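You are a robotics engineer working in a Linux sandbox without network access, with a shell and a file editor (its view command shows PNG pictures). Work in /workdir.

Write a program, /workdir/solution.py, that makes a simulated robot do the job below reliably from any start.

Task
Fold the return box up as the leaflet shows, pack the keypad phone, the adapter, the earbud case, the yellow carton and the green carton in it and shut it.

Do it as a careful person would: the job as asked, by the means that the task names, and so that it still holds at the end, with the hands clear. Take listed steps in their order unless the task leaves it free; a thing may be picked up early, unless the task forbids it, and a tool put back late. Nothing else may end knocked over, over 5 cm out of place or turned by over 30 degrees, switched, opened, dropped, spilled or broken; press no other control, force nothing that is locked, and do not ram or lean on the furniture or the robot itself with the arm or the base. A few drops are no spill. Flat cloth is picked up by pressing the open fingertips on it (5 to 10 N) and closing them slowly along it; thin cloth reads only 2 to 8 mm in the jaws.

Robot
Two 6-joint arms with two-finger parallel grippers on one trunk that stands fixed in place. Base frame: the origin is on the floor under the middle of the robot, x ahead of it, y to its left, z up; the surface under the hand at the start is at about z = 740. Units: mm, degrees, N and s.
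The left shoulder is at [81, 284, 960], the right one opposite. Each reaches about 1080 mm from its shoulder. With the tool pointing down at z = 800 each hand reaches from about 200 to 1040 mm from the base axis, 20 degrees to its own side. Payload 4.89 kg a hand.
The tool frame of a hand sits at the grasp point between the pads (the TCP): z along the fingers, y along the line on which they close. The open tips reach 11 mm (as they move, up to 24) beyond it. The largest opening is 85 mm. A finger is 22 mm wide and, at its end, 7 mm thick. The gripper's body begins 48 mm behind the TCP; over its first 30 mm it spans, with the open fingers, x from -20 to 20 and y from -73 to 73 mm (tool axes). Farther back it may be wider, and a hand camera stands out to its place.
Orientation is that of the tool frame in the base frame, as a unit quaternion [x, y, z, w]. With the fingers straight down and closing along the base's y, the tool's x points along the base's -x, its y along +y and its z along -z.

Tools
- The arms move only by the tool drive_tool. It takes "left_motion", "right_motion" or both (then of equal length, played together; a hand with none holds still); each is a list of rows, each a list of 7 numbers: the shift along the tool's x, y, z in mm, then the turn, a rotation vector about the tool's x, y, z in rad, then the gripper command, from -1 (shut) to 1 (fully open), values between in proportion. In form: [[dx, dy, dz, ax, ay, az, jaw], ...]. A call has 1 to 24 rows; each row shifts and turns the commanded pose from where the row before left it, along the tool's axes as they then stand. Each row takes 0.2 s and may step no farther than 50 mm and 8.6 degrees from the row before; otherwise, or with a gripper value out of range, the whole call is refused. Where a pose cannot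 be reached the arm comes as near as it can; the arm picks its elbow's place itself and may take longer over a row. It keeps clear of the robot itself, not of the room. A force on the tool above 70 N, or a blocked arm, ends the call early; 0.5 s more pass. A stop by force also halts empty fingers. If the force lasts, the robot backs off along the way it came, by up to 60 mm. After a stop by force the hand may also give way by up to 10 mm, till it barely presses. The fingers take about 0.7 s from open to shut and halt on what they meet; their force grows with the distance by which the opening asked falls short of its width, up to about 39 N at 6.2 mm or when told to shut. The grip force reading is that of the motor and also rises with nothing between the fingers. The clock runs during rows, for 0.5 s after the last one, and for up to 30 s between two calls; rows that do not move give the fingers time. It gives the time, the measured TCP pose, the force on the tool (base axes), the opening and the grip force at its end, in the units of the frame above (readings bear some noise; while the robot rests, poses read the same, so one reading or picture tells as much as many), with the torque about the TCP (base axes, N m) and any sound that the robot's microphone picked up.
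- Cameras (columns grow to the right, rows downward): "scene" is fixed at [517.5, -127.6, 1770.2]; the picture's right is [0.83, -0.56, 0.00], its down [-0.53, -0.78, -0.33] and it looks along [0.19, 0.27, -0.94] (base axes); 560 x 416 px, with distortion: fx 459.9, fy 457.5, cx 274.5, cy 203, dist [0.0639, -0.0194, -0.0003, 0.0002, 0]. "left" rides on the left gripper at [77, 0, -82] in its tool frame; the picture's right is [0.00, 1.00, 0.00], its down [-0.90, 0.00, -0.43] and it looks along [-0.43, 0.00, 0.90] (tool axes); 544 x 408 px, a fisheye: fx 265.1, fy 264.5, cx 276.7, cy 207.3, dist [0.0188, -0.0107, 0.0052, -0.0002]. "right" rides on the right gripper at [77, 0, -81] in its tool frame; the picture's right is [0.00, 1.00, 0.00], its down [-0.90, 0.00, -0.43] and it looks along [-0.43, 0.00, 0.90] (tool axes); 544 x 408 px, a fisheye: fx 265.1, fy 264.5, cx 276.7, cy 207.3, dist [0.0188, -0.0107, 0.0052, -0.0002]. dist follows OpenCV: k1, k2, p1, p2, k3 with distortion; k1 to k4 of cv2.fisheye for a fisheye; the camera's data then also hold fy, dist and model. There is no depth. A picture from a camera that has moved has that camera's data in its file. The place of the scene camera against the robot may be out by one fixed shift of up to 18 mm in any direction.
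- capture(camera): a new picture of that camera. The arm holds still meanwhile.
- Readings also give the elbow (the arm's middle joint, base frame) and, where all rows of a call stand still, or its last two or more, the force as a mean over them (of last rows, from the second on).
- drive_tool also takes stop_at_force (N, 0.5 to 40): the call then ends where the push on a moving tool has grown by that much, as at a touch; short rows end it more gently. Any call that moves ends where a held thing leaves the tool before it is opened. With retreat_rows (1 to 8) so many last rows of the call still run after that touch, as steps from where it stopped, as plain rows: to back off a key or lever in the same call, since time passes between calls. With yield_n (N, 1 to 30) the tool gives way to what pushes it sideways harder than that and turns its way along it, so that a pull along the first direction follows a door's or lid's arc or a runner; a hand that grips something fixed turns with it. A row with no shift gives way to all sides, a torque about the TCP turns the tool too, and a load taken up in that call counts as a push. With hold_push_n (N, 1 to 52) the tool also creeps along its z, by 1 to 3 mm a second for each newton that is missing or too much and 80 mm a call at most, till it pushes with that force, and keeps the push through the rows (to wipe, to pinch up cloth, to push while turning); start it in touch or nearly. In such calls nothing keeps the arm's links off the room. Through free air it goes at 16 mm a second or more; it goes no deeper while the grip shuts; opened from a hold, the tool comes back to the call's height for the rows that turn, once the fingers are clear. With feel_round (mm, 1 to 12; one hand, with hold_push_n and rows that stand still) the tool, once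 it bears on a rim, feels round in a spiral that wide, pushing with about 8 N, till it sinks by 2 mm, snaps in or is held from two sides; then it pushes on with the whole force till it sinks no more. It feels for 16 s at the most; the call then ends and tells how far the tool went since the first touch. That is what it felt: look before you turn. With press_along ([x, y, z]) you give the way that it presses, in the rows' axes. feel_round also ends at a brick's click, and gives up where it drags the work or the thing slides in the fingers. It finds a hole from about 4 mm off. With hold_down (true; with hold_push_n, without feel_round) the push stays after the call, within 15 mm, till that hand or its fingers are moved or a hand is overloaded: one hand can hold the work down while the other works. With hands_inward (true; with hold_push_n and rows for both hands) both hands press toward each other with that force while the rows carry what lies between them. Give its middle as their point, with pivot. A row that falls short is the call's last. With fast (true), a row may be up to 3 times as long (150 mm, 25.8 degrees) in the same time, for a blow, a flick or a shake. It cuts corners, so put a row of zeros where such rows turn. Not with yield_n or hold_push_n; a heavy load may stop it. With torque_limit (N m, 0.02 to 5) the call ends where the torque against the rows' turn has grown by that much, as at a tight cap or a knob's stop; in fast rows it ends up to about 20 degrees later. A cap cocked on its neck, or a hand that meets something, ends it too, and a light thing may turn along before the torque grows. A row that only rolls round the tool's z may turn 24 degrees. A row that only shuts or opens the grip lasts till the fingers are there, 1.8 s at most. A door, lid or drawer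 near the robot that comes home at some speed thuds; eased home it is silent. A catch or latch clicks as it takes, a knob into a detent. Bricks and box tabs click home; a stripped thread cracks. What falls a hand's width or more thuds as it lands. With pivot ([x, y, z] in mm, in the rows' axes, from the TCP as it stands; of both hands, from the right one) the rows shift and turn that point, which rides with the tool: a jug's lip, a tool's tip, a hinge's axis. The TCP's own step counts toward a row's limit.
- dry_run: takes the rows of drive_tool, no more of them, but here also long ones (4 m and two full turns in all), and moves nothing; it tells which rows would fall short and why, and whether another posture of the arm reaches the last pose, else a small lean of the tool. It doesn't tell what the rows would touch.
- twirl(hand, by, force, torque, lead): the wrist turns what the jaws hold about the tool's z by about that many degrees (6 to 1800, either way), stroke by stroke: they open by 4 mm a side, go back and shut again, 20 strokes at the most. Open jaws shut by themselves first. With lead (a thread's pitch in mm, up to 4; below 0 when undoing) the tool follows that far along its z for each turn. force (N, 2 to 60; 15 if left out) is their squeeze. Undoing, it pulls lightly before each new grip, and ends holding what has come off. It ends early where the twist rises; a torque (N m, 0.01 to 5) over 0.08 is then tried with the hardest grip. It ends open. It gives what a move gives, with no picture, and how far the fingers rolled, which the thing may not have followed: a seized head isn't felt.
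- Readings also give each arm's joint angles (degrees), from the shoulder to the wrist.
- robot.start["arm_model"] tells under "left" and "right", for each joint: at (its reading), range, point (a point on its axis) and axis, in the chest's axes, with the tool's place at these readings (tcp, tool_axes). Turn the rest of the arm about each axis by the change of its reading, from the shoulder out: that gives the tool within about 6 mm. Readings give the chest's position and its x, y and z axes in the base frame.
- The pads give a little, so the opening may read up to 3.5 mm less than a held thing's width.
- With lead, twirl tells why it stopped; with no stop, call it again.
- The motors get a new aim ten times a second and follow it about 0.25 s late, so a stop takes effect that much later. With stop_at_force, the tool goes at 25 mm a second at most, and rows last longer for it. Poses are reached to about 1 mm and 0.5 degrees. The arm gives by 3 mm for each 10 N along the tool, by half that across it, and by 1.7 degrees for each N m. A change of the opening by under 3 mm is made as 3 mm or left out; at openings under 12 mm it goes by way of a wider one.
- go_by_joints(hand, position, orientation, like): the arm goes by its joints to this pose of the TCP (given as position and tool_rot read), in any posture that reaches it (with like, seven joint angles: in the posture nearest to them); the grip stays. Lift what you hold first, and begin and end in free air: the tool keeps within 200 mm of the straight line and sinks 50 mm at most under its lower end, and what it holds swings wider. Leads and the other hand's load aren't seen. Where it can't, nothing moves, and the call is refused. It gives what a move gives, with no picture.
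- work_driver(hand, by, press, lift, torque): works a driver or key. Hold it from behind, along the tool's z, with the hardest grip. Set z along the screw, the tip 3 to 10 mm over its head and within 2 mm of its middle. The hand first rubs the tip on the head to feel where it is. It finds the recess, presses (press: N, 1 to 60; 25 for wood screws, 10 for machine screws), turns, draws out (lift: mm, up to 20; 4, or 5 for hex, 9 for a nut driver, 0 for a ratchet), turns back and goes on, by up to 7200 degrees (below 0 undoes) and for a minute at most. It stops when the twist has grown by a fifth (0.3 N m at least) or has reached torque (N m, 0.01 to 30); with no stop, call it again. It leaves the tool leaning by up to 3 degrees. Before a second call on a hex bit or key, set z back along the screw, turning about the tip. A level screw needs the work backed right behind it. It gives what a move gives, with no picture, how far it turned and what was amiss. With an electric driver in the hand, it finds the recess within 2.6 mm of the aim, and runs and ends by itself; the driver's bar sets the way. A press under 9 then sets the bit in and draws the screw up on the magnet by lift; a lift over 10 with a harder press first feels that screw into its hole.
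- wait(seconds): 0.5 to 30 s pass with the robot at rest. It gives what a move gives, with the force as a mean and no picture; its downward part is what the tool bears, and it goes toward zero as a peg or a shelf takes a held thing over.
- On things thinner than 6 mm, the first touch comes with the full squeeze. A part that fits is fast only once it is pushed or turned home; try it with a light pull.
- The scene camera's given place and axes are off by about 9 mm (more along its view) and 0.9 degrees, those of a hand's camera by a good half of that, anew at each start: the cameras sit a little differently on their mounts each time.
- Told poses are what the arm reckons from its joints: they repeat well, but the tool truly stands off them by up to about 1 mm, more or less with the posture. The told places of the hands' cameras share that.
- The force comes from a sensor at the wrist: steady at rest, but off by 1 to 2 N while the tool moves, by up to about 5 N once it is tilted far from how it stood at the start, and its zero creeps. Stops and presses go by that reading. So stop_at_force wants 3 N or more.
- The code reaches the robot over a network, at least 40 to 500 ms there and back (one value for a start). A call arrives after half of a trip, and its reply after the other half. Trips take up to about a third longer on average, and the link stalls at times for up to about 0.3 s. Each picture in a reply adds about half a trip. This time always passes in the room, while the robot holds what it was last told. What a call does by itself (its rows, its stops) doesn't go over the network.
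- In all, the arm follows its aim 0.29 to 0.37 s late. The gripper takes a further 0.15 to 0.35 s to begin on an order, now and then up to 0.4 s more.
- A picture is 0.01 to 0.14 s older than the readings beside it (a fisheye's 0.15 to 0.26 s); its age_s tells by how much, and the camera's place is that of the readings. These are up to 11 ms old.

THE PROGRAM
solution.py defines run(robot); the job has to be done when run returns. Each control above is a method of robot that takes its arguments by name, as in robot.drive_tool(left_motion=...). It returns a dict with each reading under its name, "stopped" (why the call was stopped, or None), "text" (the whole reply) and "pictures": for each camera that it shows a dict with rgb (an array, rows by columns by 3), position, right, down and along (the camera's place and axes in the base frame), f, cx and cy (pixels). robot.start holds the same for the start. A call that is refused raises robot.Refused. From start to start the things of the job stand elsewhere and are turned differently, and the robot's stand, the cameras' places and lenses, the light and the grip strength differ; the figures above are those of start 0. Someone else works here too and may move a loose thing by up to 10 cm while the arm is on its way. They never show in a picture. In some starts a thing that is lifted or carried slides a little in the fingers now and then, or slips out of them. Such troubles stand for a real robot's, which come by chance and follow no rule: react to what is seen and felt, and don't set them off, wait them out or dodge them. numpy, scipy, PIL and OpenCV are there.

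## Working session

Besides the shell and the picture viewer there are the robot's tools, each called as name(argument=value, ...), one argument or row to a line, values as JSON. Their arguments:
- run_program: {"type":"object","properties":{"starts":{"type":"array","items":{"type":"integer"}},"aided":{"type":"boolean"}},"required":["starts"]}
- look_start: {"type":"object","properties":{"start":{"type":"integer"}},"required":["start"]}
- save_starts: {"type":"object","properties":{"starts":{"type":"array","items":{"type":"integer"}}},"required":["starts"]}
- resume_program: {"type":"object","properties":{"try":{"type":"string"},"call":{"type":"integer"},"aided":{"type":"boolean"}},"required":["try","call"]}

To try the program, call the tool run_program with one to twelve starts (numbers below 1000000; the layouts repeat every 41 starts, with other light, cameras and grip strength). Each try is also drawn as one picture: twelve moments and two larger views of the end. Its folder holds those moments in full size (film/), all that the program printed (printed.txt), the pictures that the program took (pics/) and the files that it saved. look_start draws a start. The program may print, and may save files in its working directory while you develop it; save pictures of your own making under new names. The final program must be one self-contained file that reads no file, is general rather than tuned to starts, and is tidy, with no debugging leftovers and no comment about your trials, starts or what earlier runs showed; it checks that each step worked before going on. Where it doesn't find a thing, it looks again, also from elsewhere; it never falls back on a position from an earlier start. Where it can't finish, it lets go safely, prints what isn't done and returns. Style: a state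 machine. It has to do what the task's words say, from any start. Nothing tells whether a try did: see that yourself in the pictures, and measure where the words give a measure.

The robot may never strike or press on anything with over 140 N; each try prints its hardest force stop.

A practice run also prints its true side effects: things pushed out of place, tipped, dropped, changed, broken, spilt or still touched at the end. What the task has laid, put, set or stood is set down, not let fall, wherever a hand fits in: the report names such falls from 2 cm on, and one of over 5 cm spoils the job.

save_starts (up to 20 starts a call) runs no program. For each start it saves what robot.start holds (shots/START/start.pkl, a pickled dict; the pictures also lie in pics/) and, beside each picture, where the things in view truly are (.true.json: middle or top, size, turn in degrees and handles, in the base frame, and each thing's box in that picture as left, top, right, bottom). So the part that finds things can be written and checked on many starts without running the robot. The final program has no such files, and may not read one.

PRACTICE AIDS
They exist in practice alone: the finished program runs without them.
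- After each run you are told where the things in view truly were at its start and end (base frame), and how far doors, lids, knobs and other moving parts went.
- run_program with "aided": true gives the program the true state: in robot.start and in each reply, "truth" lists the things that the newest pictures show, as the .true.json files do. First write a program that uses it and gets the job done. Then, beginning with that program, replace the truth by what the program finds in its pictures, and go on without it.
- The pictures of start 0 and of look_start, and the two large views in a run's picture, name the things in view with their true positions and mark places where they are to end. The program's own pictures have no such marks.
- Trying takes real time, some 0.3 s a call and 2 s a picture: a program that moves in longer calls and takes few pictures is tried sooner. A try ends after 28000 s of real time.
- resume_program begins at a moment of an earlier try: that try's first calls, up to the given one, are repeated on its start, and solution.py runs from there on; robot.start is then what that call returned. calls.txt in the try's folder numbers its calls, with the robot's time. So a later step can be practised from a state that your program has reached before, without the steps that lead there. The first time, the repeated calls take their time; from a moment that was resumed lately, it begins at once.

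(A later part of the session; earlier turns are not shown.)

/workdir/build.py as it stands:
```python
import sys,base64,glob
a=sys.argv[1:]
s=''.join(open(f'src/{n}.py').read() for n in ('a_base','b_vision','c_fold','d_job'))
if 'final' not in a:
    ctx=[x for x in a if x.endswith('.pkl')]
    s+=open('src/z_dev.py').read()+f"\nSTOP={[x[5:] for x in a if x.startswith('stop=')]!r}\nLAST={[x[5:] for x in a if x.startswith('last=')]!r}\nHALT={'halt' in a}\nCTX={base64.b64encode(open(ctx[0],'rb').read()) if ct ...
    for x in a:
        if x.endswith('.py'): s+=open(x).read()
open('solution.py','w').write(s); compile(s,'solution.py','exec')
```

run_program(
  starts=[205,206,209,213,214,215,216,219,220,221,223,225],
)

```text
start 205: the program ran to its end; ended at 791 s after 437 calls; force stops 0; side effects: none; picture: runs/076_start205/film.png
truly, at the start (base frame, mm): return box middle [745.0, 21.0, 741.0], turned -62.0 degrees; keypad phone middle [725.0, -237.0, 748.0], turned -172.0 degrees; return box inside top [747.0, 22.0, 743.0], turned -62.0 degrees; adapter middle [917.0, 323.0, 749.0], turned 62.0 degrees; earbud case middle [616.0, 369.0, 749.0], turned 32.0 degrees; yellow carton middle [919.0, -208.0, 749.0], turned -59.0 degrees; green carton middle [785.0, 379.0, 748.0], turned 162.0 degrees; return box right front ear middle [740.0, -143.0, 741.0], turned to 0.0 degrees (shut 90.0, open 0.0); return box inner wall middle [632.0, -40.0, 741.0], turned to -0.0 degrees (shut 90.0, open 0.0); return box wall top middle [653.0, -29.0, 741.0], turned to -0.0 degrees (shut 90.0, open 0.0); return box right side middle [813.0, -104.0, 741.0], turned to 0.0 degrees (shut 90.0, open 0.0); return box front wall middle [674.0, -18.0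, 741.0], turned to -0.0 degrees (shut 90.0, open 0.0); return box left side middle [677.0, 146.0, 741.0], turned to 0.0 degrees (shut 90.0, open 0.0); return box left back ear middle [748.0, 184.0, 741.0], turned to 0.0 degrees (shut 90.0, open 0.0); return box left front ear middle [605.0, 106.0, 741.0], turned to 0.0 degrees (shut 90.0, open 0.0); return box right back ear middle [884.0, -66.0, 741.0], turned to 0.0 degrees (shut 90.0, open 0.0)
truly, at the end (base frame, mm): return box middle [649.0, 0.0, 741.0], turned -89.0 degrees; keypad phone middle [675.0, -48.0, 751.0], turned -179.0 degrees; return box inside top [650.0, 0.0, 743.0], turned -89.0 degrees; adapter middle [626.0, -4.0, 752.0], turned 1.0 degrees; earbud case middle [627.0, -72.0, 752.0], turned 91.0 degrees; yellow carton middle [676.0, 52.0, 752.0], turned 1.0 degrees; green carton middle [626.0, 66.0, 751.0], turned -179.0 degrees; return box left side middle [647.0, 122.0, 762.0], turned to 89.9 degrees (shut 90.0, open 0.0); return box right side middle [650.0, -121.0, 762.0], turned to 89.9 degrees (shut 90.0, open 0.0); return box left lid wing middle [651.0, 115.0, 768.0], turned to 98.4 degrees (shut 90.0, open 0.0); return box right lid wing middle [655.0, -115.0, 768.0], turned to 98.4 degrees (shut 90.0, open 0.0); return box left back ear middle [705.0, 99.0, 762.0], turned to 89.3 degrees (shut 90.0, open 0.0); return box right back ear middle [707.0, -97.0, 762.0], turned to 89.3 degrees (shut 90.0, open 0.0); return box wall top middle [591.0, -1.0, 783.0], turned to 81.7 degrees (shut 90.0, open 0.0); return box lid flap middle [599.0, -1.0, 767.0], turned to 86.7 degrees (shut 90.0, open 0.0); return box lid middle [656.0, 0.0, 783.0], turned to 92.6 degrees (shut 90.0, open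 0.0)
truly, parts that move: return box right front ear turns from 90 (shut) to 0 (open) degrees: 0 at the start, -77.7 to 157.1 on the way, 89.5 at the end; return box inner wall turns from 90 (shut) to 0 (open) degrees: -0 at the start, -0 to 108.9 on the way, 97.2 at the end; return box wall top turns from 90 (shut) to 0 (open) degrees: -0 at the start, -0.5 to 98 on the way, 81.7 at the end; return box right side turns from 90 (shut) to 0 (open) degrees: 0 at the start, 0 to 160.4 on the way, 89.9 at the end; return box front wall turns from 90 (shut) to 0 (open) degrees: -0 at the start, -0.1 to 92.5 on the way, 89.3 at the end; return box left side turns from 90 (shut) to 0 (open) degrees: 0 at the start, 0 to 160.6 on the way, 89.9 at the end; return box left back ear turns from 90 (shut) to 0 (open) degrees: 0 at the start, -78 to 158.2 on the way, 89.3 at the end; return box left front ear turns from 90 (shut) to 0 (open) degrees: 0 at the start, -78.1 to 155.3 on the way, 89.5 at the end
Trouble in clearing room for the blank: a finger met something on its way down to the keypad phone
Trouble in packing the things: the green carton slipped out of the fingers
The box is folded, packed and shut.

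start 206: the program ran to its end; ended at 741 s after 386 calls; force stops 0; side effects: none; picture: runs/076_start206/film.png
truly, at the start (base frame, mm): return box middle [659.0, 43.0, 741.0], turned -107.0 degrees; keypad phone middle [522.0, -156.0, 748.0], turned -74.0 degrees; return box inside top [660.0, 43.0, 743.0], turned -107.0 degrees; adapter middle [542.0, 260.0, 749.0], turned -68.0 degrees; earbud case middle [837.0, 329.0, 749.0], turned 68.0 degrees; yellow carton middle [620.0, -266.0, 749.0], turned 130.0 degrees; green carton middle [734.0, 341.0, 748.0], turned -135.0 degrees; return box right front ear middle [538.0, -68.0, 741.0], turned to 0.0 degrees (shut 90.0, open 0.0); return box right side middle [617.0, -93.0, 741.0], turned to 0.0 degrees (shut 90.0, open 0.0); return box right back ear middle [694.0, -116.0, 741.0], turned to 0.0 degrees (shut 90.0, open 0.0); return box front wall middle [581.0, 67.0, 741.0], turned to -0.0 degrees (shut 90.0, open 0.0); return box wall top middle [558.0, 74.0, 741.0], turned to -0.0 degrees (shut 90.0, open 0.0); return box inner wall middle [536.0, 81.0, 741.0], turned to -0.0 degrees (shut 90.0, open 0.0); return box left front ear middle [621.0, 203.0, 741.0], turned to 0.0 degrees (shut 90.0, open 0.0); return box back wall middle [736.0, 20.0, 741.0], turned to -0.0 degrees (shut 90.0, open 0.0); return box right lid wing middle [773.0, -130.0, 741.0], turned to 0.0 degrees (shut 90.0, open 0.0)
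truly, at the end (base frame, mm): return box middle [629.0, 0.0, 741.0], turned -91.0 degrees; keypad phone middle [654.0, -50.0, 751.0], turned -1.0 degrees; return box inside top [630.0, 0.0, 743.0], turned -91.0 degrees; adapter middle [608.0, -3.0, 752.0], turned -1.0 degrees; earbud case middle [605.0, -71.0, 752.0], turned 90.0 degrees; yellow carton middle [658.0, 53.0, 752.0], turned 179.0 degrees; green carton middle [608.0, 67.0, 751.0], turned 180.0 degrees; return box left side middle [630.0, 122.0, 762.0], turned to 89.9 degrees (shut 90.0, open 0.0); return box right side middle [627.0, -121.0, 762.0], turned to 90.0 degrees (shut 90.0, open 0.0); return box left lid wing middle [634.0, 115.0, 768.0], turned to 99.0 degrees (shut 90.0, open 0.0); return box right lid wing middle [632.0, -115.0, 768.0], turned to 99.1 degrees (shut 90.0, open 0.0); return box right back ear middle [685.0, -99.0, 762.0], turned to 89.3 degrees (shut 90.0, open 0.0); return box left back ear middle [687.0, 98.0, 762.0], turned to 89.3 degrees (shut 90.0, open 0.0); return box wall top middle [571.0, 1.0, 783.0], turned to 82.1 degrees (shut 90.0, open 0.0); return box lid middle [636.0, 0.0, 783.0], turned to 92.6 degrees (shut 90.0, open 0.0); return box lid flap middle [579.0, 1.0, 767.0], turned to 86.6 degrees (shut 90.0, open 0.0)
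truly, parts that move: return box right front ear turns from 90 (shut) to 0 (open) degrees: 0 at the start, -77.9 to 158.6 on the way, 89.5 at the end; return box right side turns from 90 (shut) to 0 (open) degrees: 0 at the start, 0 to 160.6 on the way, 90 at the end; return box right back ear turns from 90 (shut) to 0 (open) degrees: 0 at the start, -77.9 to 158.9 on the way, 89.3 at the end; return box front wall turns from 90 (shut) to 0 (open) degrees: -0 at the start, -0 to 93.3 on the way, 89.3 at the end; return box wall top turns from 90 (shut) to 0 (open) degrees: -0 at the start, -0 to 98.1 on the way, 82.1 at the end; return box inner wall turns from 90 (shut) to 0 (open) degrees: -0 at the start, -0 to 108 on the way, 96.8 at the end; return box left front ear turns from 90 (shut) to 0 (open) degrees: 0 at the start, -77.5 to 156.4 on the way, 89.5 at the end; return box back wall turns from 90 (shut) to 0 (open) degrees: -0 at the start, -0.1 to 90.6 on the way, 86.9 at the end
The box is folded, packed and shut.

start 209: the program ran to its end; ended at 717 s after 419 calls; force stops 0; side effects: none; picture: runs/076_start209/film.png
truly, at the start (base frame, mm): return box middle [764.0, -95.0, 741.0], turned -85.0 degrees; keypad phone middle [660.0, -375.0, 748.0], turned 151.0 degrees; return box inside top [766.0, -95.0, 743.0], turned -85.0 degrees; adapter middle [695.0, 120.0, 749.0], turned 75.0 degrees; earbud case middle [812.0, 150.0, 749.0], turned -17.0 degrees; yellow carton middle [755.0, -335.0, 749.0], turned -6.0 degrees; green carton middle [632.0, 240.0, 748.0], turned 63.0 degrees; return box left front ear middle [669.0, 39.0, 741.0], turned to 0.0 degrees (shut 90.0, open 0.0); return box right front ear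 middle [694.0, -244.0, 741.0], turned to 0.0 degrees (shut 90.0, open 0.0); return box left side middle [752.0, 46.0, 741.0], turned to 0.0 degrees (shut 90.0, open 0.0); return box inner wall middle [636.0, -107.0, 741.0], turned to -0.0 degrees (shut 90.0, open 0.0); return box wall top middle [660.0, -105.0, 741.0], turned to -0.0 degrees (shut 90.0, open 0.0); return box right side middle [777.0, -237.0, 741.0], turned to 0.0 degrees (shut 90.0, open 0.0); return box front wall middle [683.0, -102.0, 741.0], turned to -0.0 degrees (shut 90.0, open 0.0); return box left back ear middle [832.0, 53.0, 741.0], turned to 0.0 degrees (shut 90.0, open 0.0); return box right back ear middle [857.0, -230.0, 741.0], turned to 0.0 degrees (shut 90.0, open 0.0)
truly, at the end (base frame, mm): return box middle [657.0, 2.0, 741.0], turned -90.0 degrees; keypad phone middle [684.0, -46.0, 751.0], turned 179.0 degrees; return box inside top [659.0, 2.0, 743.0], turned -90.0 degrees; adapter middle [635.0, 0.0, 752.0], turned -1.0 degrees; earbud case middle [636.0, -68.0, 752.0], turned 90.0 degrees; yellow carton middle [687.0, 56.0, 752.0], turned -1.0 degrees; green carton middle [636.0, 70.0, 751.0], turned 0.0 degrees; return box left side middle [658.0, 123.0, 762.0], turned to 89.9 degrees (shut 90.0, open 0.0); return box right side middle [656.0, -120.0, 762.0], turned to 89.9 degrees (shut 90.0, open 0.0); return box left lid wing middle [662.0, 116.0, 768.0], turned to 98.0 degrees (shut 90.0, open 0.0); return box right lid wing middle [661.0, -113.0, 768.0], turned to 97.9 degrees (shut 90.0, open 0.0); return box left back ear middle [715.0, 99.0, 762.0], turned to 89.3 degrees (shut 90.0, open 0.0); return box right back ear middle [714.0, -97.0, 762.0], turned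 to 89.3 degrees (shut 90.0, open 0.0); return box wall top middle [599.0, 2.0, 783.0], turned to 82.4 degrees (shut 90.0, open 0.0); return box lid flap middle [608.0, 2.0, 767.0], turned to 86.6 degrees (shut 90.0, open 0.0); return box front wall middle [596.0, 2.0, 762.0], turned to 89.3 degrees (shut 90.0, open 0.0)
truly, parts that move: return box left front ear turns from 90 (shut) to 0 (open) degrees: 0 at the start, -76.7 to 161.2 on the way, 89.5 at the end; return box right front ear turns from 90 (shut) to 0 (open) degrees: 0 at the start, -78.3 to 155.8 on the way, 89.5 at the end; return box left side turns from 90 (shut) to 0 (open) degrees: 0 at the start, 0 to 160.2 on the way, 89.9 at the end; return box inner wall turns from 90 (shut) to 0 (open) degrees: -0 at the start, -0.3 to 108.6 on the way, 96.5 at the end; return box wall top turns from 90 (shut) to 0 (open) degrees: -0 at the start, -0.5 to 98.1 on the way, 82.4 at the end; return box right side turns from 90 (shut) to 0 (open) degrees: 0 at the start, 0 to 160.6 on the way, 89.9 at the end; return box front wall turns from 90 (shut) to 0 (open) degrees: -0 at the start, -0 to 93 on the way, 89.3 at the end; return box left back ear turns from 90 (shut) to 0 (open) degrees: 0 at the start, -76.6 to 156.9 on the way, 89.3 at the end
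The box is folded, packed and shut.

start 213: the program ran to its end; ended at 860 s after 399 calls; force stops 0; side effects: none; picture: runs/076_start213/film.png
truly, at the start (base frame, mm): return box middle [705.0, -15.0, 741.0], turned -71.0 degrees; keypad phone middle [683.0, -309.0, 748.0], turned -44.0 degrees; return box inside top [706.0, -15.0, 743.0], turned -71.0 degrees; adapter middle [909.0, 221.0, 749.0], turned -46.0 degrees; earbud case middle [617.0, 336.0, 749.0], turned 88.0 degrees; yellow carton middle [860.0, -316.0, 749.0], turned 160.0 degrees; green carton middle [616.0, 202.0, 748.0], turned 29.0 degrees; return box left back ear middle [735.0, 145.0, 741.0], turned to 0.0 degrees (shut 90.0, open 0.0); return box left side middle [658.0, 119.0, 741.0], turned to 0.0 degrees (shut 90.0, open 0.0); return box left lid wing middle [813.0, 162.0, 741.0], turned to 0.0 degrees (shut 90.0, open 0.0); return box left front ear middle [580.0, 92.0, 741.0], turned to 0.0 degrees (shut 90.0, open 0.0); return box right front ear middle [673.0, -176.0, 741.0], turned to 0.0 degrees (shut 90.0, open 0.0); return box inner wall middle [583.0, -57.0, 741.0], turned to -0.0 degrees (shut 90.0, open 0.0); return box wall top middle [605.0, -49.0, 741.0], turned to -0.0 degrees (shut 90.0, open 0.0); return box right side middle [751.0, -150.0, 741.0], turned to 0.0 degrees (shut 90.0, open 0.0); return box front wall middle [628.0, -42.0, 741.0], turned to -0.0 degrees (shut 90.0, open 0.0)
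truly, at the end (base frame, mm): return box middle [657.0, -1.0, 741.0], turned -90.0 degrees; keypad phone middle [683.0, -51.0, 751.0], turned 0.0 degrees; return box inside top [659.0, -1.0, 743.0], turned -90.0 degrees; adapter middle [634.0, -6.0, 752.0], turned 0.0 degrees; earbud case middle [634.0, -73.0, 752.0], turned 91.0 degrees; yellow carton middle [685.0, 52.0, 752.0], turned -180.0 degrees; green carton middle [637.0, 65.0, 751.0], turned 0.0 degrees; return box right side middle [657.0, -123.0, 762.0], turned to 90.2 degrees (shut 90.0, open 0.0); return box left side middle [657.0, 120.0, 762.0], turned to 90.2 degrees (shut 90.0, open 0.0); return box right lid wing middle [661.0, -116.0, 768.0], turned to 100.0 degrees (shut 90.0, open 0.0); return box left lid wing middle [662.0, 113.0, 768.0], turned to 100.1 degrees (shut 90.0, open 0.0); return box right back ear middle [714.0, -99.0, 762.0], turned to 89.3 degrees (shut 90.0, open 0.0); return box left back ear middle [714.0, 97.0, 762.0], turned to 89.3 degrees (shut 90.0, open 0.0); return box wall top middle [599.0, -1.0, 783.0], turned to 81.8 degrees (shut 90.0, open 0.0); return box lid flap middle [608.0, -1.0, 767.0], turned to 86.5 degrees (shut 90.0, open 0.0); return box front wall middle [596.0, -1.0, 762.0], turned to 89.3 degrees (shut 90.0, open 0.0)
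truly, parts that move: return box left back ear turns from 90 (shut) to 0 (open) degrees: 0 at the start, -78.4 to 155.7 on the way, 89.3 at the end; return box left side turns from 90 (shut) to 0 (open) degrees: 0 at the start, 0 to 160.6 on the way, 90.2 at the end; return box left lid wing turns from 90 (shut) to 0 (open) degrees: 0 at the start, 0 to 172 on the way, 100.1 at the end; return box left front ear turns from 90 (shut) to 0 (open) degrees: 0 at the start, -78.4 to 156.8 on the way, 89.5 at the end; return box right front ear turns from 90 (shut) to 0 (open) degrees: 0 at the start, -78.5 to 157.9 on the way, 89.5 at the end; return box inner wall turns from 90 (shut) to 0 (open) degrees: -0 at the start, -0.1 to 108.4 on the way, 97.1 at the end; return box wall top turns from 90 (shut) to 0 (open) degrees: -0 at the start, -0.5 to 98.3 on the way, 81.8 at the end; return box right side turns from 90 (shut) to 0 (open) degrees: 0 at the start, 0 to 160.7 on the way, 90.2 at the end
The box is folded, packed and shut.

start 214: the program ran to its end; ended at 797 s after 413 calls; force stops 0; side effects: none; picture: runs/076_start214/film.png
truly, at the start (base frame, mm): return box middle [671.0, -67.0, 741.0], turned -99.0 degrees; keypad phone middle [684.0, -403.0, 748.0], turned 79.0 degrees; return box inside top [672.0, -67.0, 743.0], turned -99.0 degrees; adapter middle [820.0, 164.0, 749.0], turned -14.0 degrees; earbud case middle [723.0, 275.0, 749.0], turned 167.0 degrees; yellow carton middle [864.0, -295.0, 749.0], turned 124.0 degrees; green carton middle [671.0, 192.0, 748.0], turned 178.0 degrees; return box right front ear middle [567.0, -195.0, 741.0], turned to 0.0 degrees (shut 90.0, open 0.0); return box right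 side middle [649.0, -207.0, 741.0], turned to 0.0 degrees (shut 90.0, open 0.0); return box right back ear middle [729.0, -219.0, 741.0], turned to 0.0 degrees (shut 90.0, open 0.0); return box front wall middle [590.0, -54.0, 741.0], turned to -0.0 degrees (shut 90.0, open 0.0); return box wall top middle [567.0, -51.0, 741.0], turned to -0.0 degrees (shut 90.0, open 0.0); return box inner wall middle [544.0, -47.0, 741.0], turned to -0.0 degrees (shut 90.0, open 0.0); return box right lid wing middle [809.0, -221.0, 741.0], turned to 0.0 degrees (shut 90.0, open 0.0); return box back wall middle [751.0, -79.0, 741.0], turned to -0.0 degrees (shut 90.0, open 0.0); return box left front ear middle [610.0, 86.0, 741.0], turned to 0.0 degrees (shut 90.0, open 0.0)
truly, at the end (base frame, mm): return box middle [651.0, 0.0, 741.0], turned -90.0 degrees; keypad phone middle [677.0, -47.0, 751.0], turned 1.0 degrees; return box inside top [653.0, 0.0, 743.0], turned -90.0 degrees; adapter middle [630.0, -3.0, 752.0], turned 0.0 degrees; earbud case middle [627.0, -71.0, 752.0], turned 91.0 degrees; yellow carton middle [680.0, 53.0, 752.0], turned -180.0 degrees; green carton middle [630.0, 67.0, 751.0], turned -179.0 degrees; return box left side middle [651.0, 121.0, 762.0], turned to 90.4 degrees (shut 90.0, open 0.0); return box right side middle [652.0, -121.0, 762.0], turned to 90.5 degrees (shut 90.0, open 0.0); return box left lid wing middle [655.0, 115.0, 768.0], turned to 98.9 degrees (shut 90.0, open 0.0); return box right lid wing middle [657.0, -115.0, 768.0], turned to 99.0 degrees (shut 90.0, open 0.0); return box left back ear middle [708.0, 98.0, 762.0], turned to 89.3 degrees (shut 90.0, open 0.0); return box right back ear middle [710.0, -98.0, 762.0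], turned to 89.3 degrees (shut 90.0, open 0.0); return box wall top middle [594.0, 0.0, 783.0], turned to 81.6 degrees (shut 90.0, open 0.0); return box lid flap middle [602.0, 0.0, 767.0], turned to 86.5 degrees (shut 90.0, open 0.0); return box inner wall middle [598.0, 0.0, 763.0], turned to 97.3 degrees (shut 90.0, open 0.0)
truly, parts that move: return box right front ear turns from 90 (shut) to 0 (open) degrees: 0 at the start, -77.3 to 157 on the way, 89.5 at the end; return box right side turns from 90 (shut) to 0 (open) degrees: 0 at the start, 0 to 160.3 on the way, 90.5 at the end; return box right back ear turns from 90 (shut) to 0 (open) degrees: 0 at the start, -77.2 to 157.2 on the way, 89.3 at the end; return box front wall turns from 90 (shut) to 0 (open) degrees: -0 at the start, -0.1 to 93 on the way, 89.3 at the end; return box wall top turns from 90 (shut) to 0 (open) degrees: -0 at the start, -0.7 to 99 on the way, 81.6 at the end; return box inner wall turns from 90 (shut) to 0 (open) degrees: -0 at the start, -0 to 108.7 on the way, 97.3 at the end; return box right lid wing turns from 90 (shut) to 0 (open) degrees: 0 at the start, 0 to 172 on the way, 99 at the end; return box back wall turns from 90 (shut) to 0 (open) degrees: -0 at the start, -0.1 to 90.6 on the way, 86.9 at the end
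The box is folded, packed and shut.

start 215: the program ran to its end; ended at 711 s after 423 calls; force stops 0; side effects: none; picture: runs/076_start215/film.png
truly, at the start (base frame, mm): return box middle [720.0, -64.0, 741.0], turned -86.0 degrees; keypad phone middle [848.0, -267.0, 748.0], turned -93.0 degrees; return box inside top [722.0, -64.0, 743.0], turned -86.0 degrees; adapter middle [609.0, 235.0, 749.0], turned -12.0 degrees; earbud case middle [844.0, 224.0, 749.0], turned 100.0 degrees; yellow carton middle [755.0, -379.0, 749.0], turned -81.0 degrees; green carton middle [739.0, 164.0, 748.0], turned 172.0 degrees; return box left front ear middle [627.0, 72.0, 741.0], turned to 0.0 degrees (shut 90.0, open 0.0); return box right front ear middle [647.0, -211.0, 741.0], turned to 0.0 degrees (shut 90.0, open 0.0); return box right side middle [730.0, -205.0, 741.0], turned to 0.0 degrees (shut 90.0, open 0.0); return box left side middle [710.0, 78.0, 741.0], turned to 0.0 degrees (shut 90.0, open 0.0); return box front wall middle [639.0, -69.0, 741.0], turned to -0.0 degrees (shut 90.0, open 0.0); return box wall top middle [615.0, -71.0, 741.0], turned to -0.0 degrees (shut 90.0, open 0.0); return box inner wall middle [592.0, -73.0, 741.0], turned to -0.0 degrees (shut 90.0, open 0.0); return box right back ear middle [810.0, -199.0, 741.0], turned to 0.0 degrees (shut 90.0, open 0.0); return box left back ear middle [790.0, 84.0, 741.0], turned to 0.0 degrees (shut 90.0, open 0.0)
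truly, at the end (base frame, mm): return box middle [629.0, 0.0, 741.0], turned -90.0 degrees; keypad phone middle [655.0, -49.0, 751.0], turned 180.0 degrees; return box inside top [631.0, 0.0, 743.0], turned -90.0 degrees; adapter middle [607.0, -4.0, 752.0], turned 0.0 degrees; earbud case middle [607.0, -73.0, 752.0], turned 91.0 degrees; yellow carton middle [659.0, 51.0, 752.0], turned -1.0 degrees; green carton middle [609.0, 66.0, 751.0], turned 180.0 degrees; return box right side middle [628.0, -121.0, 762.0], turned to 91.0 degrees (shut 90.0, open 0.0); return box left side middle [630.0, 121.0, 762.0], turned to 90.7 degrees (shut 90.0, open 0.0); return box right lid wing middle [633.0, -115.0, 768.0], turned to 98.7 degrees (shut 90.0, open 0.0); return box left lid wing middle [635.0, 115.0, 768.0], turned to 98.7 degrees (shut 90.0, open 0.0); return box right back ear middle [686.0, -98.0, 761.0], turned to 89.4 degrees (shut 90.0, open 0.0); return box left back ear middle [688.0, 98.0, 762.0], turned to 89.3 degrees (shut 90.0, open 0.0); return box wall top middle [572.0, 1.0, 783.0], turned to 82.7 degrees (shut 90.0, open 0.0); return box lid middle [636.0, 0.0, 783.0], turned to 92.6 degrees (shut 90.0, open 0.0); return box lid flap middle [580.0, 1.0, 767.0], turned to 86.6 degrees (shut 90.0, open 0.0)
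truly, parts that move: return box left front ear turns from 90 (shut) to 0 (open) degrees: 0 at the start, -77.6 to 156.5 on the way, 89.5 at the end; return box right front ear turns from 90 (shut) to 0 (open) degrees: 0 at the start, -77.4 to 158.8 on the way, 89.5 at the end; return box right side turns from 90 (shut) to 0 (open) degrees: 0 at the start, 0 to 160.4 on the way, 91 at the end; return box left side turns from 90 (shut) to 0 (open) degrees: 0 at the start, 0 to 160.4 on the way, 90.7 at the end; return box front wall turns from 90 (shut) to 0 (open) degrees: -0 at the start, -0 to 94 on the way, 89.3 at the end; return box wall top turns from 90 (shut) to 0 (open) degrees: -0 at the start, -0.1 to 98.9 on the way, 82.7 at the end; return box inner wall turns from 90 (shut) to 0 (open) degrees: -0 at the start, -0.1 to 108.9 on the way, 96.2 at the end; return box right back ear turns from 90 (shut) to 0 (open) degrees: 0 at the start, -77.4 to 158.8 on the way, 89.4 at the end
Trouble in packing the things: the keypad phone slipped out of the fingers
The box is folded, packed and shut.

start 216: the program ran to its end; ended at 691 s after 400 calls; force stops 0; side effects: none; picture: runs/076_start216/film.png
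truly, at the start (base frame, mm): return box middle [683.0, -86.0, 741.0], turned -65.0 degrees; keypad phone middle [636.0, -387.0, 748.0], turned 126.0 degrees; return box inside top [684.0, -85.0, 743.0], turned -65.0 degrees; adapter middle [661.0, 255.0, 749.0], turned -20.0 degrees; earbud case middle [800.0, 185.0, 749.0], turned 140.0 degrees; yellow carton middle [813.0, -301.0, 749.0], turned 47.0 degrees; green carton middle [573.0, 218.0, 748.0], turned -151.0 degrees; return box right front ear middle [667.0, -250.0, 741.0], turned to 0.0 degrees (shut 90.0, open 0.0); return box right side middle [742.0, -215.0, 741.0], turned to 0.0 degrees (shut 90.0, open 0.0); return box inner wall middle [566.0, -140.0, 741.0], turned to -0.0 degrees (shut 90.0, open 0.0); return box wall top middle [587.0, -130.0, 741.0], turned to -0.0 degrees (shut 90.0, open 0.0); return box front wall middle [609.0, -120.0, 741.0], turned to -0.0 degrees (shut 90.0, open 0.0); return box left back ear middle [697.0, 77.0, 741.0], turned to 0.0 degrees (shut 90.0, open 0.0); return box right back ear middle [815.0, -181.0, 741.0], turned to 0.0 degrees (shut 90.0, open 0.0); return box left side middle [623.0, 43.0, 741.0], turned to 0.0 degrees (shut 90.0, open 0.0); return box left lid wing middle [773.0, 101.0, 741.0], turned to 0.0 degrees (shut 90.0, open 0.0)
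truly, at the end (base frame, mm): return box middle [627.0, 1.0, 741.0], turned -91.0 degrees; keypad phone middle [653.0, -48.0, 751.0], turned 179.0 degrees; return box inside top [629.0, 1.0, 743.0], turned -91.0 degrees; adapter middle [606.0, -3.0, 752.0], turned -1.0 degrees; earbud case middle [603.0, -71.0, 752.0], turned 89.0 degrees; yellow carton middle [657.0, 54.0, 752.0], turned -1.0 degrees; green carton middle [609.0, 67.0, 751.0], turned 179.0 degrees; return box left side middle [629.0, 122.0, 762.0], turned to 89.8 degrees (shut 90.0, open 0.0); return box left lid wing middle [634.0, 116.0, 768.0], turned to 98.4 degrees (shut 90.0, open 0.0); return box right side middle [625.0, -121.0, 762.0], turned to 89.0 degrees (shut 90.0, open 0.0); return box right lid wing middle [630.0, -114.0, 768.0], turned to 98.3 degrees (shut 90.0, open 0.0); return box left back ear middle [686.0, 98.0, 762.0], turned to 89.3 degrees (shut 90.0, open 0.0); return box right back ear middle [683.0, -99.0, 762.0], turned to 89.2 degrees (shut 90.0, open 0.0); return box wall top middle [570.0, 2.0, 783.0], turned to 80.6 degrees (shut 90.0, open 0.0); return box lid middle [635.0, 1.0, 783.0], turned to 92.7 degrees (shut 90.0, open 0.0); return box lid flap middle [578.0, 2.0, 767.0], turned to 86.6 degrees (shut 90.0, open 0.0)
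truly, parts that move: return box right front ear turns from 90 (shut) to 0 (open) degrees: 0 at the start, -77.5 to 157.7 on the way, 89.5 at the end; return box right side turns from 90 (shut) to 0 (open) degrees: 0 at the start, 0 to 160.4 on the way, 89 at the end; return box inner wall turns from 90 (shut) to 0 (open) degrees: -0 at the start, -0.1 to 109.9 on the way, 98.3 at the end; return box wall top turns from 90 (shut) to 0 (open) degrees: -0 at the start, -0 to 89.3 on the way, 80.6 at the end; return box front wall turns from 90 (shut) to 0 (open) degrees: -0 at the start, -0 to 93.7 on the way, 89.3 at the end; return box left back ear turns from 90 (shut) to 0 (open) degrees: 0 at the start, -78.1 to 154.5 on the way, 89.3 at the end; return box right back ear turns from 90 (shut) to 0 (open) degrees: 0 at the start, -77.5 to 157.4 on the way, 89.2 at the end; return box left side turns from 90 (shut) to 0 (open) degrees: 0 at the start, 0 to 160.6 on the way, 89.8 at the end
The box is folded, packed and shut.

start 219: the program ran to its end; ended at 785 s after 430 calls; force stops 0; side effects: none; picture: runs/076_start219/film.png
truly, at the start (base frame, mm): return box middle [745.0, -4.0, 741.0], turned -98.0 degrees; keypad phone middle [723.0, -313.0, 748.0], turned 39.0 degrees; return box inside top [747.0, -4.0, 743.0], turned -98.0 degrees; adapter middle [896.0, 256.0, 749.0], turned -175.0 degrees; earbud case middle [735.0, 213.0, 749.0], turned -113.0 degrees; yellow carton middle [895.0, -261.0, 749.0], turned -76.0 degrees; green carton middle [769.0, 293.0, 748.0], turned 9.0 degrees; return box right front ear middle [643.0, -133.0, 741.0], turned to 0.0 degrees (shut 90.0, open 0.0); return box right side middle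 [725.0, -145.0, 741.0], turned to 0.0 degrees (shut 90.0, open 0.0); return box right back ear middle [805.0, -155.0, 741.0], turned to 0.0 degrees (shut 90.0, open 0.0); return box front wall middle [665.0, 8.0, 741.0], turned to -0.0 degrees (shut 90.0, open 0.0); return box wall top middle [641.0, 11.0, 741.0], turned to -0.0 degrees (shut 90.0, open 0.0); return box inner wall middle [618.0, 14.0, 741.0], turned to -0.0 degrees (shut 90.0, open 0.0); return box left front ear middle [683.0, 148.0, 741.0], turned to 0.0 degrees (shut 90.0, open 0.0); return box right lid wing middle [885.0, -157.0, 741.0], turned to 0.0 degrees (shut 90.0, open 0.0); return box back wall middle [825.0, -15.0, 741.0], turned to -0.0 degrees (shut 90.0, open 0.0)
truly, at the end (base frame, mm): return box middle [704.0, 1.0, 741.0], turned -89.0 degrees; keypad phone middle [732.0, -50.0, 751.0], turned 1.0 degrees; return box inside top [706.0, 1.0, 743.0], turned -89.0 degrees; adapter middle [681.0, -4.0, 752.0], turned -179.0 degrees; earbud case middle [682.0, -73.0, 752.0], turned -87.0 degrees; yellow carton middle [731.0, 55.0, 752.0], turned 2.0 degrees; green carton middle [681.0, 66.0, 751.0], turned 1.0 degrees; return box left side middle [701.0, 122.0, 762.0], turned to 91.0 degrees (shut 90.0, open 0.0); return box left lid wing middle [706.0, 116.0, 768.0], turned to 98.4 degrees (shut 90.0, open 0.0); return box right side middle [707.0, -120.0, 762.0], turned to 91.4 degrees (shut 90.0, open 0.0); return box right lid wing middle [712.0, -114.0, 768.0], turned to 98.4 degrees (shut 90.0, open 0.0); return box left back ear middle [759.0, 100.0, 761.0], turned to 89.4 degrees (shut 90.0, open 0.0); return box right back ear middle [764.0, -95.0, 761.0], turned to 89.4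 degrees (shut 90.0, open 0.0); return box wall top middle [647.0, -1.0, 783.0], turned to 82.0 degrees (shut 90.0, open 0.0); return box front wall middle [643.0, -1.0, 762.0], turned to 89.3 degrees (shut 90.0, open 0.0); return box lid flap middle [655.0, 0.0, 767.0], turned to 86.5 degrees (shut 90.0, open 0.0)
truly, parts that move: return box right front ear turns from 90 (shut) to 0 (open) degrees: 0 at the start, -77.1 to 155.7 on the way, 89.5 at the end; return box right side turns from 90 (shut) to 0 (open) degrees: 0 at the start, 0 to 160.3 on the way, 91.4 at the end; return box right back ear turns from 90 (shut) to 0 (open) degrees: 0 at the start, -77 to 159.3 on the way, 89.4 at the end; return box front wall turns from 90 (shut) to 0 (open) degrees: -0 at the start, -0 to 93.3 on the way, 89.3 at the end; return box wall top turns from 90 (shut) to 0 (open) degrees: -0 at the start, -0.8 to 99.4 on the way, 82 at the end; return box inner wall turns from 90 (shut) to 0 (open) degrees: -0 at the start, -0.4 to 109.4 on the way, 96.9 at the end; return box left front ear turns from 90 (shut) to 0 (open) degrees: 0 at the start, -77.6 to 155.6 on the way, 89.5 at the end; return box right lid wing turns from 90 (shut) to 0 (open) degrees: 0 at the start, 0 to 172 on the way, 98.4 at the end
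Trouble in packing the things: the yellow carton slipped out of the fingers
The box is folded, packed and shut.

start 220: the program ran to its end; ended at 829 s after 432 calls; force stops 0; side effects: none; picture: runs/076_start220/film.png
truly, at the start (base frame, mm): return box middle [696.0, 56.0, 741.0], turned -74.0 degrees; keypad phone middle [668.0, -305.0, 748.0], turned -121.0 degrees; return box inside top [698.0, 57.0, 743.0], turned -74.0 degrees; adapter middle [904.0, 285.0, 749.0], turned -103.0 degrees; earbud case middle [670.0, 286.0, 749.0], turned -166.0 degrees; yellow carton middle [777.0, -214.0, 749.0], turned 95.0 degrees; green carton middle [558.0, 266.0, 748.0], turned -27.0 degrees; return box left back ear middle [735.0, 215.0, 741.0], turned to 0.0 degrees (shut 90.0, open 0.0); return box left side middle [657.0, 193.0, 741.0], turned to 0.0 degrees (shut 90.0, open 0.0); return box left lid wing middle [814.0, 227.0, 741.0], turned to 0.0 degrees (shut 90.0, open 0.0); return box left front ear middle [578.0, 170.0, 741.0], turned to 0.0 degrees (shut 90.0, open 0.0); return box right front ear middle [655.0, -103.0, 741.0], turned to 0.0 degrees (shut 90.0, open 0.0); return box inner wall middle [573.0, 21.0, 741.0], turned to -0.0 degrees (shut 90.0, open 0.0); return box wall top middle [595.0, 27.0, 741.0], turned to -0.0 degrees (shut 90.0, open 0.0); return box front wall middle [618.0, 34.0, 741.0], turned to -0.0 degrees (shut 90.0, open 0.0); return box back wall middle [774.0, 79.0, 741.0], turned to -0.0 degrees (shut 90.0, open 0.0)
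truly, at the end (base frame, mm): return box middle [629.0, 0.0, 741.0], turned -90.0 degrees; keypad phone middle [655.0, -48.0, 751.0], turned 180.0 degrees; return box inside top [630.0, 0.0, 743.0], turned -90.0 degrees; adapter middle [605.0, -2.0, 752.0], turned 180.0 degrees; earbud case middle [607.0, -72.0, 752.0], turned -91.0 degrees; yellow carton middle [658.0, 52.0, 752.0], turned 180.0 degrees; green carton middle [608.0, 67.0, 751.0], turned 0.0 degrees; return box right side middle [627.0, -122.0, 762.0], turned to 90.0 degrees (shut 90.0, open 0.0); return box left side middle [630.0, 121.0, 762.0], turned to 90.0 degrees (shut 90.0, open 0.0); return box right lid wing middle [632.0, -115.0, 768.0], turned to 98.8 degrees (shut 90.0, open 0.0); return box left lid wing middle [634.0, 114.0, 768.0], turned to 98.8 degrees (shut 90.0, open 0.0); return box right back ear middle [685.0, -99.0, 762.0], turned to 89.3 degrees (shut 90.0, open 0.0); return box left back ear middle [687.0, 97.0, 762.0], turned to 89.3 degrees (shut 90.0, open 0.0); return box wall top middle [571.0, 0.0, 783.0], turned to 81.7 degrees (shut 90.0, open 0.0); return box lid middle [636.0, 0.0, 783.0], turned to 92.8 degrees (shut 90.0, open 0.0); return box lid flap middle [579.0, 0.0, 767.0], turned to 86.5 degrees (shut 90.0, open 0.0)
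truly, parts that move: return box left back ear turns from 90 (shut) to 0 (open) degrees: 0 at the start, -77.6 to 157.2 on the way, 89.3 at the end; return box left side turns from 90 (shut) to 0 (open) degrees: 0 at the start, 0 to 160.4 on the way, 90 at the end; return box left lid wing turns from 90 (shut) to 0 (open) degrees: 0 at the start, 0 to 172 on the way, 98.8 at the end; return box left front ear turns from 90 (shut) to 0 (open) degrees: 0 at the start, -77.7 to 159.2 on the way, 89.5 at the end; return box right front ear turns from 90 (shut) to 0 (open) degrees: 0 at the start, -77.7 to 155.9 on the way, 89.5 at the end; return box inner wall turns from 90 (shut) to 0 (open) degrees: -0 at the start, -0 to 108.7 on the way, 97.2 at the end; return box wall top turns from 90 (shut) to 0 (open) degrees: -0 at the start, -0 to 98 on the way, 81.7 at the end; return box front wall turns from 90 (shut) to 0 (open) degrees: -0 at the start, -0 to 93 on the way, 89.3 at the end
Trouble in packing the things: the yellow carton isn't squarely in the fingers
The box is folded, packed and shut.

start 221: the program ran to its end; ended at 721 s after 410 calls; force stops 0; side effects: none; picture: runs/076_start221/film.png
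truly, at the start (base frame, mm): return box middle [647.0, 49.0, 741.0], turned -108.0 degrees; keypad phone middle [649.0, -337.0, 748.0], turned -35.0 degrees; return box inside top [649.0, 48.0, 743.0], turned -108.0 degrees; adapter middle [600.0, 339.0, 749.0], turned 30.0 degrees; earbud case middle [756.0, 258.0, 749.0], turned 74.0 degrees; yellow carton middle [771.0, -311.0, 749.0], turned 175.0 degrees; green carton middle [884.0, 242.0, 748.0], turned -168.0 degrees; return box right back ear middle [680.0, -111.0, 741.0], turned to 0.0 degrees (shut 90.0, open 0.0); return box left front ear middle [612.0, 210.0, 741.0], turned to 0.0 degrees (shut 90.0, open 0.0); return box right lid wing middle [758.0, -126.0, 741.0], turned to 0.0 degrees (shut 90.0, open 0.0); return box inner wall middle [525.0, 89.0, 741.0], turned to -0.0 degrees (shut 90.0, open 0.0); return box wall top middle [547.0, 81.0, 741.0], turned to -0.0 degrees (shut 90.0, open 0.0); return box right side middle [603.0, -86.0, 741.0], turned to 0.0 degrees (shut 90.0, open 0.0); return box front wall middle [570.0, 74.0, 741.0], turned to -0.0 degrees (shut 90.0, open 0.0); return box left side middle [691.0, 184.0, 741.0], turned to 0.0 degrees (shut 90.0, open 0.0); return box right front ear middle [524.0, -60.0, 741.0], turned to 0.0 degrees (shut 90.0, open 0.0)
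truly, at the end (base frame, mm): return box middle [629.0, -1.0, 741.0], turned -91.0 degrees; keypad phone middle [657.0, -51.0, 751.0], turned -1.0 degrees; return box inside top [631.0, -1.0, 743.0], turned -91.0 degrees; adapter middle [606.0, -4.0, 752.0], turned 0.0 degrees; earbud case middle [606.0, -72.0, 752.0], turned 91.0 degrees; yellow carton middle [659.0, 50.0, 752.0], turned 179.0 degrees; green carton middle [608.0, 66.0, 751.0], turned 179.0 degrees; return box right side middle [628.0, -122.0, 762.0], turned to 89.9 degrees (shut 90.0, open 0.0); return box left side middle [630.0, 121.0, 762.0], turned to 90.0 degrees (shut 90.0, open 0.0); return box right lid wing middle [632.0, -116.0, 768.0], turned to 98.2 degrees (shut 90.0, open 0.0); return box left lid wing middle [635.0, 114.0, 768.0], turned to 98.2 degrees (shut 90.0, open 0.0); return box right back ear middle [686.0, -100.0, 762.0], turned to 89.3 degrees (shut 90.0, open 0.0); return box left back ear middle [688.0, 97.0, 762.0], turned to 89.3 degrees (shut 90.0, open 0.0); return box wall top middle [572.0, 0.0, 783.0], turned to 82.1 degrees (shut 90.0, open 0.0); return box lid middle [636.0, -1.0, 783.0], turned to 92.7 degrees (shut 90.0, open 0.0); return box lid flap middle [580.0, 0.0, 767.0], turned to 86.5 degrees (shut 90.0, open 0.0)
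truly, parts that move: return box right back ear turns from 90 (shut) to 0 (open) degrees: 0 at the start, -77.8 to 157 on the way, 89.3 at the end; return box left front ear turns from 90 (shut) to 0 (open) degrees: 0 at the start, -78.3 to 158.4 on the way, 89.5 at the end; return box right lid wing turns from 90 (shut) to 0 (open) degrees: 0 at the start, 0 to 172 on the way, 98.2 at the end; return box inner wall turns from 90 (shut) to 0 (open) degrees: -0 at the start, -0 to 108.8 on the way, 96.8 at the end; return box wall top turns from 90 (shut) to 0 (open) degrees: -0 at the start, -0 to 97.6 on the way, 82.1 at the end; return box right side turns from 90 (shut) to 0 (open) degrees: 0 at the start, 0 to 160.5 on the way, 89.9 at the end; return box front wall turns from 90 (shut) to 0 (open) degrees: -0 at the start, -0 to 93.4 on the way, 89.3 at the end; return box left side turns from 90 (shut) to 0 (open) degrees: 0 at the start, 0 to 160.7 on the way, 90 at the end
Trouble in folding the lid's flap: the flap slipped off the finger
The box is folded, packed and shut.

start 223: the program ran to its end; ended at 757 s after 414 calls; force stops 0; side effects: none; picture: runs/076_start223/film.png
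truly, at the start (base frame, mm): return box middle [673.0, -69.0, 741.0], turned -88.0 degrees; keypad phone middle [614.0, -418.0, 748.0], turned -58.0 degrees; return box inside top [675.0, -69.0, 743.0], turned -88.0 degrees; adapter middle [773.0, 284.0, 749.0], turned -43.0 degrees; earbud case middle [602.0, 280.0, 749.0], turned 141.0 degrees; yellow carton middle [870.0, -286.0, 749.0], turned 102.0 degrees; green carton middle [762.0, 149.0, 748.0], turned -16.0 degrees; return box right front ear middle [595.0, -214.0, 741.0], turned to 0.0 degrees (shut 90.0, open 0.0); return box inner wall middle [545.0, -73.0, 741.0], turned to -0.0 degrees (shut 90.0, open 0.0); return box wall top middle [568.0, -72.0, 741.0], turned to -0.0 degrees (shut 90.0, open 0.0); return box front wall middle [592.0, -72.0, 741.0], turned to -0.0 degrees (shut 90.0, open 0.0); return box right side middle [677.0, -211.0, 741.0], turned to 0.0 degrees (shut 90.0, open 0.0); return box left front ear middle [586.0, 70.0, 741.0], turned to 0.0 degrees (shut 90.0, open 0.0); return box right back ear middle [758.0, -208.0, 741.0], turned to 0.0 degrees (shut 90.0, open 0.0); return box left side middle [669.0, 73.0, 741.0], turned to 0.0 degrees (shut 90.0, open 0.0); return box back wall middle [754.0, -67.0, 741.0], turned to -0.0 degrees (shut 90.0, open 0.0)
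truly, at the end (base frame, mm): return box middle [628.0, 5.0, 741.0], turned -90.0 degrees; keypad phone middle [656.0, -41.0, 751.0], turned 1.0 degrees; return box inside top [630.0, 5.0, 743.0], turned -90.0 degrees; adapter middle [607.0, 2.0, 752.0], turned 1.0 degrees; earbud case middle [604.0, -66.0, 752.0], turned 91.0 degrees; yellow carton middle [657.0, 60.0, 752.0], turned -180.0 degrees; green carton middle [606.0, 72.0, 751.0], turned 0.0 degrees; return box left side middle [627.0, 126.0, 762.0], turned to 89.9 degrees (shut 90.0, open 0.0); return box left lid wing middle [632.0, 120.0, 768.0], turned to 98.4 degrees (shut 90.0, open 0.0); return box right side middle [629.0, -117.0, 762.0], turned to 89.9 degrees (shut 90.0, open 0.0); return box right lid wing middle [634.0, -110.0, 768.0], turned to 98.4 degrees (shut 90.0, open 0.0); return box left back ear middle [685.0, 103.0, 762.0], turned to 89.3 degrees (shut 90.0, open 0.0); return box right back ear middle [686.0, -93.0, 762.0], turned to 89.3 degrees (shut 90.0, open 0.0); return box wall top middle [571.0, 4.0, 783.0], turned to 82.2 degrees (shut 90.0, open 0.0); return box lid middle [635.0, 5.0, 783.0], turned to 92.6 degrees (shut 90.0, open 0.0); return box lid flap middle [579.0, 4.0, 767.0], turned to 86.7 degrees (shut 90.0, open 0.0)
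truly, parts that move: return box right front ear turns from 90 (shut) to 0 (open) degrees: 0 at the start, -77.8 to 157.2 on the way, 89.5 at the end; return box inner wall turns from 90 (shut) to 0 (open) degrees: -0 at the start, -0 to 109.7 on the way, 96.7 at the end; return box wall top turns from 90 (shut) to 0 (open) degrees: -0 at the start, -0 to 97.4 on the way, 82.2 at the end; return box front wall turns from 90 (shut) to 0 (open) degrees: -0 at the start, -0 to 93.5 on the way, 89.3 at the end; return box right side turns from 90 (shut) to 0 (open) degrees: 0 at the start, 0 to 160.5 on the way, 89.9 at the end; return box left front ear turns from 90 (shut) to 0 (open) degrees: 0 at the start, -77 to 158.9 on the way, 89.5 at the end; return box right back ear turns from 90 (shut) to 0 (open) degrees: 0 at the start, -77.8 to 155.4 on the way, 89.3 at the end; return box left side turns from 90 (shut) to 0 (open) degrees: 0 at the start, 0 to 160.2 on the way, 89.9 at the end
The box is folded, packed and shut.

start 225: the program ran to its end; ended at 593 s after 351 calls; force stops 0; side effects: none; picture: runs/076_start225/film.png
truly, at the start (base frame, mm): return box middle [781.0, 5.0, 741.0], turned -101.0 degrees; keypad phone middle [895.0, -391.0, 748.0], turned 143.0 degrees; return box inside top [783.0, 5.0, 743.0], turned -101.0 degrees; adapter middle [836.0, 337.0, 749.0], turned 28.0 degrees; earbud case middle [683.0, 224.0, 749.0], turned -31.0 degrees; yellow carton middle [797.0, -224.0, 749.0], turned -100.0 degrees; green carton middle [805.0, 241.0, 748.0], turned 74.0 degrees; return box right front ear middle [672.0, -117.0, 741.0], turned to 0.0 degrees (shut 90.0, open 0.0); return box right side middle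 [753.0, -134.0, 741.0], turned to 0.0 degrees (shut 90.0, open 0.0); return box left front ear middle [728.0, 161.0, 741.0], turned to 0.0 degrees (shut 90.0, open 0.0); return box right back ear middle [832.0, -150.0, 741.0], turned to 0.0 degrees (shut 90.0, open 0.0); return box left side middle [810.0, 145.0, 741.0], turned to 0.0 degrees (shut 90.0, open 0.0); return box right lid wing middle [912.0, -156.0, 741.0], turned to 0.0 degrees (shut 90.0, open 0.0); return box inner wall middle [655.0, 31.0, 741.0], turned to -0.0 degrees (shut 90.0, open 0.0); return box front wall middle [702.0, 22.0, 741.0], turned to -0.0 degrees (shut 90.0, open 0.0); return box wall top middle [678.0, 26.0, 741.0], turned to -0.0 degrees (shut 90.0, open 0.0)
truly, at the end (base frame, mm): return box middle [766.0, 1.0, 782.0], turned -91.0 degrees; keypad phone middle [895.0, -391.0, 748.0], turned 143.0 degrees; adapter middle [836.0, 337.0, 749.0], turned 28.0 degrees; earbud case middle [704.0, 265.0, 749.0], turned -31.0 degrees; yellow carton middle [799.0, -251.0, 749.0], turned -101.0 degrees; green carton middle [805.0, 241.0, 748.0], turned 74.0 degrees; return box right side middle [778.0, -121.0, 797.0], turned to 89.9 degrees (shut 90.0, open 0.0); return box left side middle [781.0, 122.0, 797.0], turned to 89.9 degrees (shut 90.0, open 0.0); return box front wall middle [735.0, 1.0, 838.0], turned to 89.3 degrees (shut 90.0, open 0.0); return box right back ear middle [822.0, -98.0, 758.0], turned to 87.0 degrees (shut 90.0, open 0.0); return box wall top middle [751.0, 1.0, 852.0], turned to 81.3 degrees (shut 90.0, open 0.0); return box left back ear middle [824.0, 98.0, 758.0], turned to 86.0 degrees (shut 90.0, open 0.0)
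truly, parts that move: return box right front ear turns from 90 (shut) to 0 (open) degrees: 0 at the start, -77.1 to 157.9 on the way, 89.5 at the end; return box right side turns from 90 (shut) to 0 (open) degrees: 0 at the start, 0 to 160.3 on the way, 89.9 at the end; return box left front ear turns from 90 (shut) to 0 (open) degrees: 0 at the start, -77.8 to 155.7 on the way, 89.5 at the end; return box right back ear turns from 90 (shut) to 0 (open) degrees: 0 at the start, -77.1 to 158.8 on the way, 87 at the end; return box left side turns from 90 (shut) to 0 (open) degrees: 0 at the start, 0 to 160.5 on the way, 89.9 at the end; return box right lid wing turns from 90 (shut) to 0 (open) degrees: 0 at the start, 0 to 0.3 on the way, 0.3 at the end; return box inner wall turns from 90 (shut) to 0 (open) degrees: -0 at the start, -0 to 108.5 on the way, 97.6 at the end; return box front wall turns from 90 (shut) to 0 (open) degrees: -0 at the start, -0.1 to 92.8 on the way, 89.3 at the end
Trouble in folding the lid's flap: a pose is out of reach
Trouble in folding the lid's flap: a pose is out of reach
Trouble in folding the lid's flap: a pose is out of reach
Trouble in folding the lid's flap: a pose is out of reach
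Trouble in folding the lid's flap: a pose is out of reach
Not done: folding the lid's flap; folding the lid's wings; setting the tray down; packing the things; shutting the lid
Not in the box: keypad phone, adapter, earbud case, yellow carton, green carton
```

```bash
cd /workdir && python build.py halt
```

```text
(no output)
```

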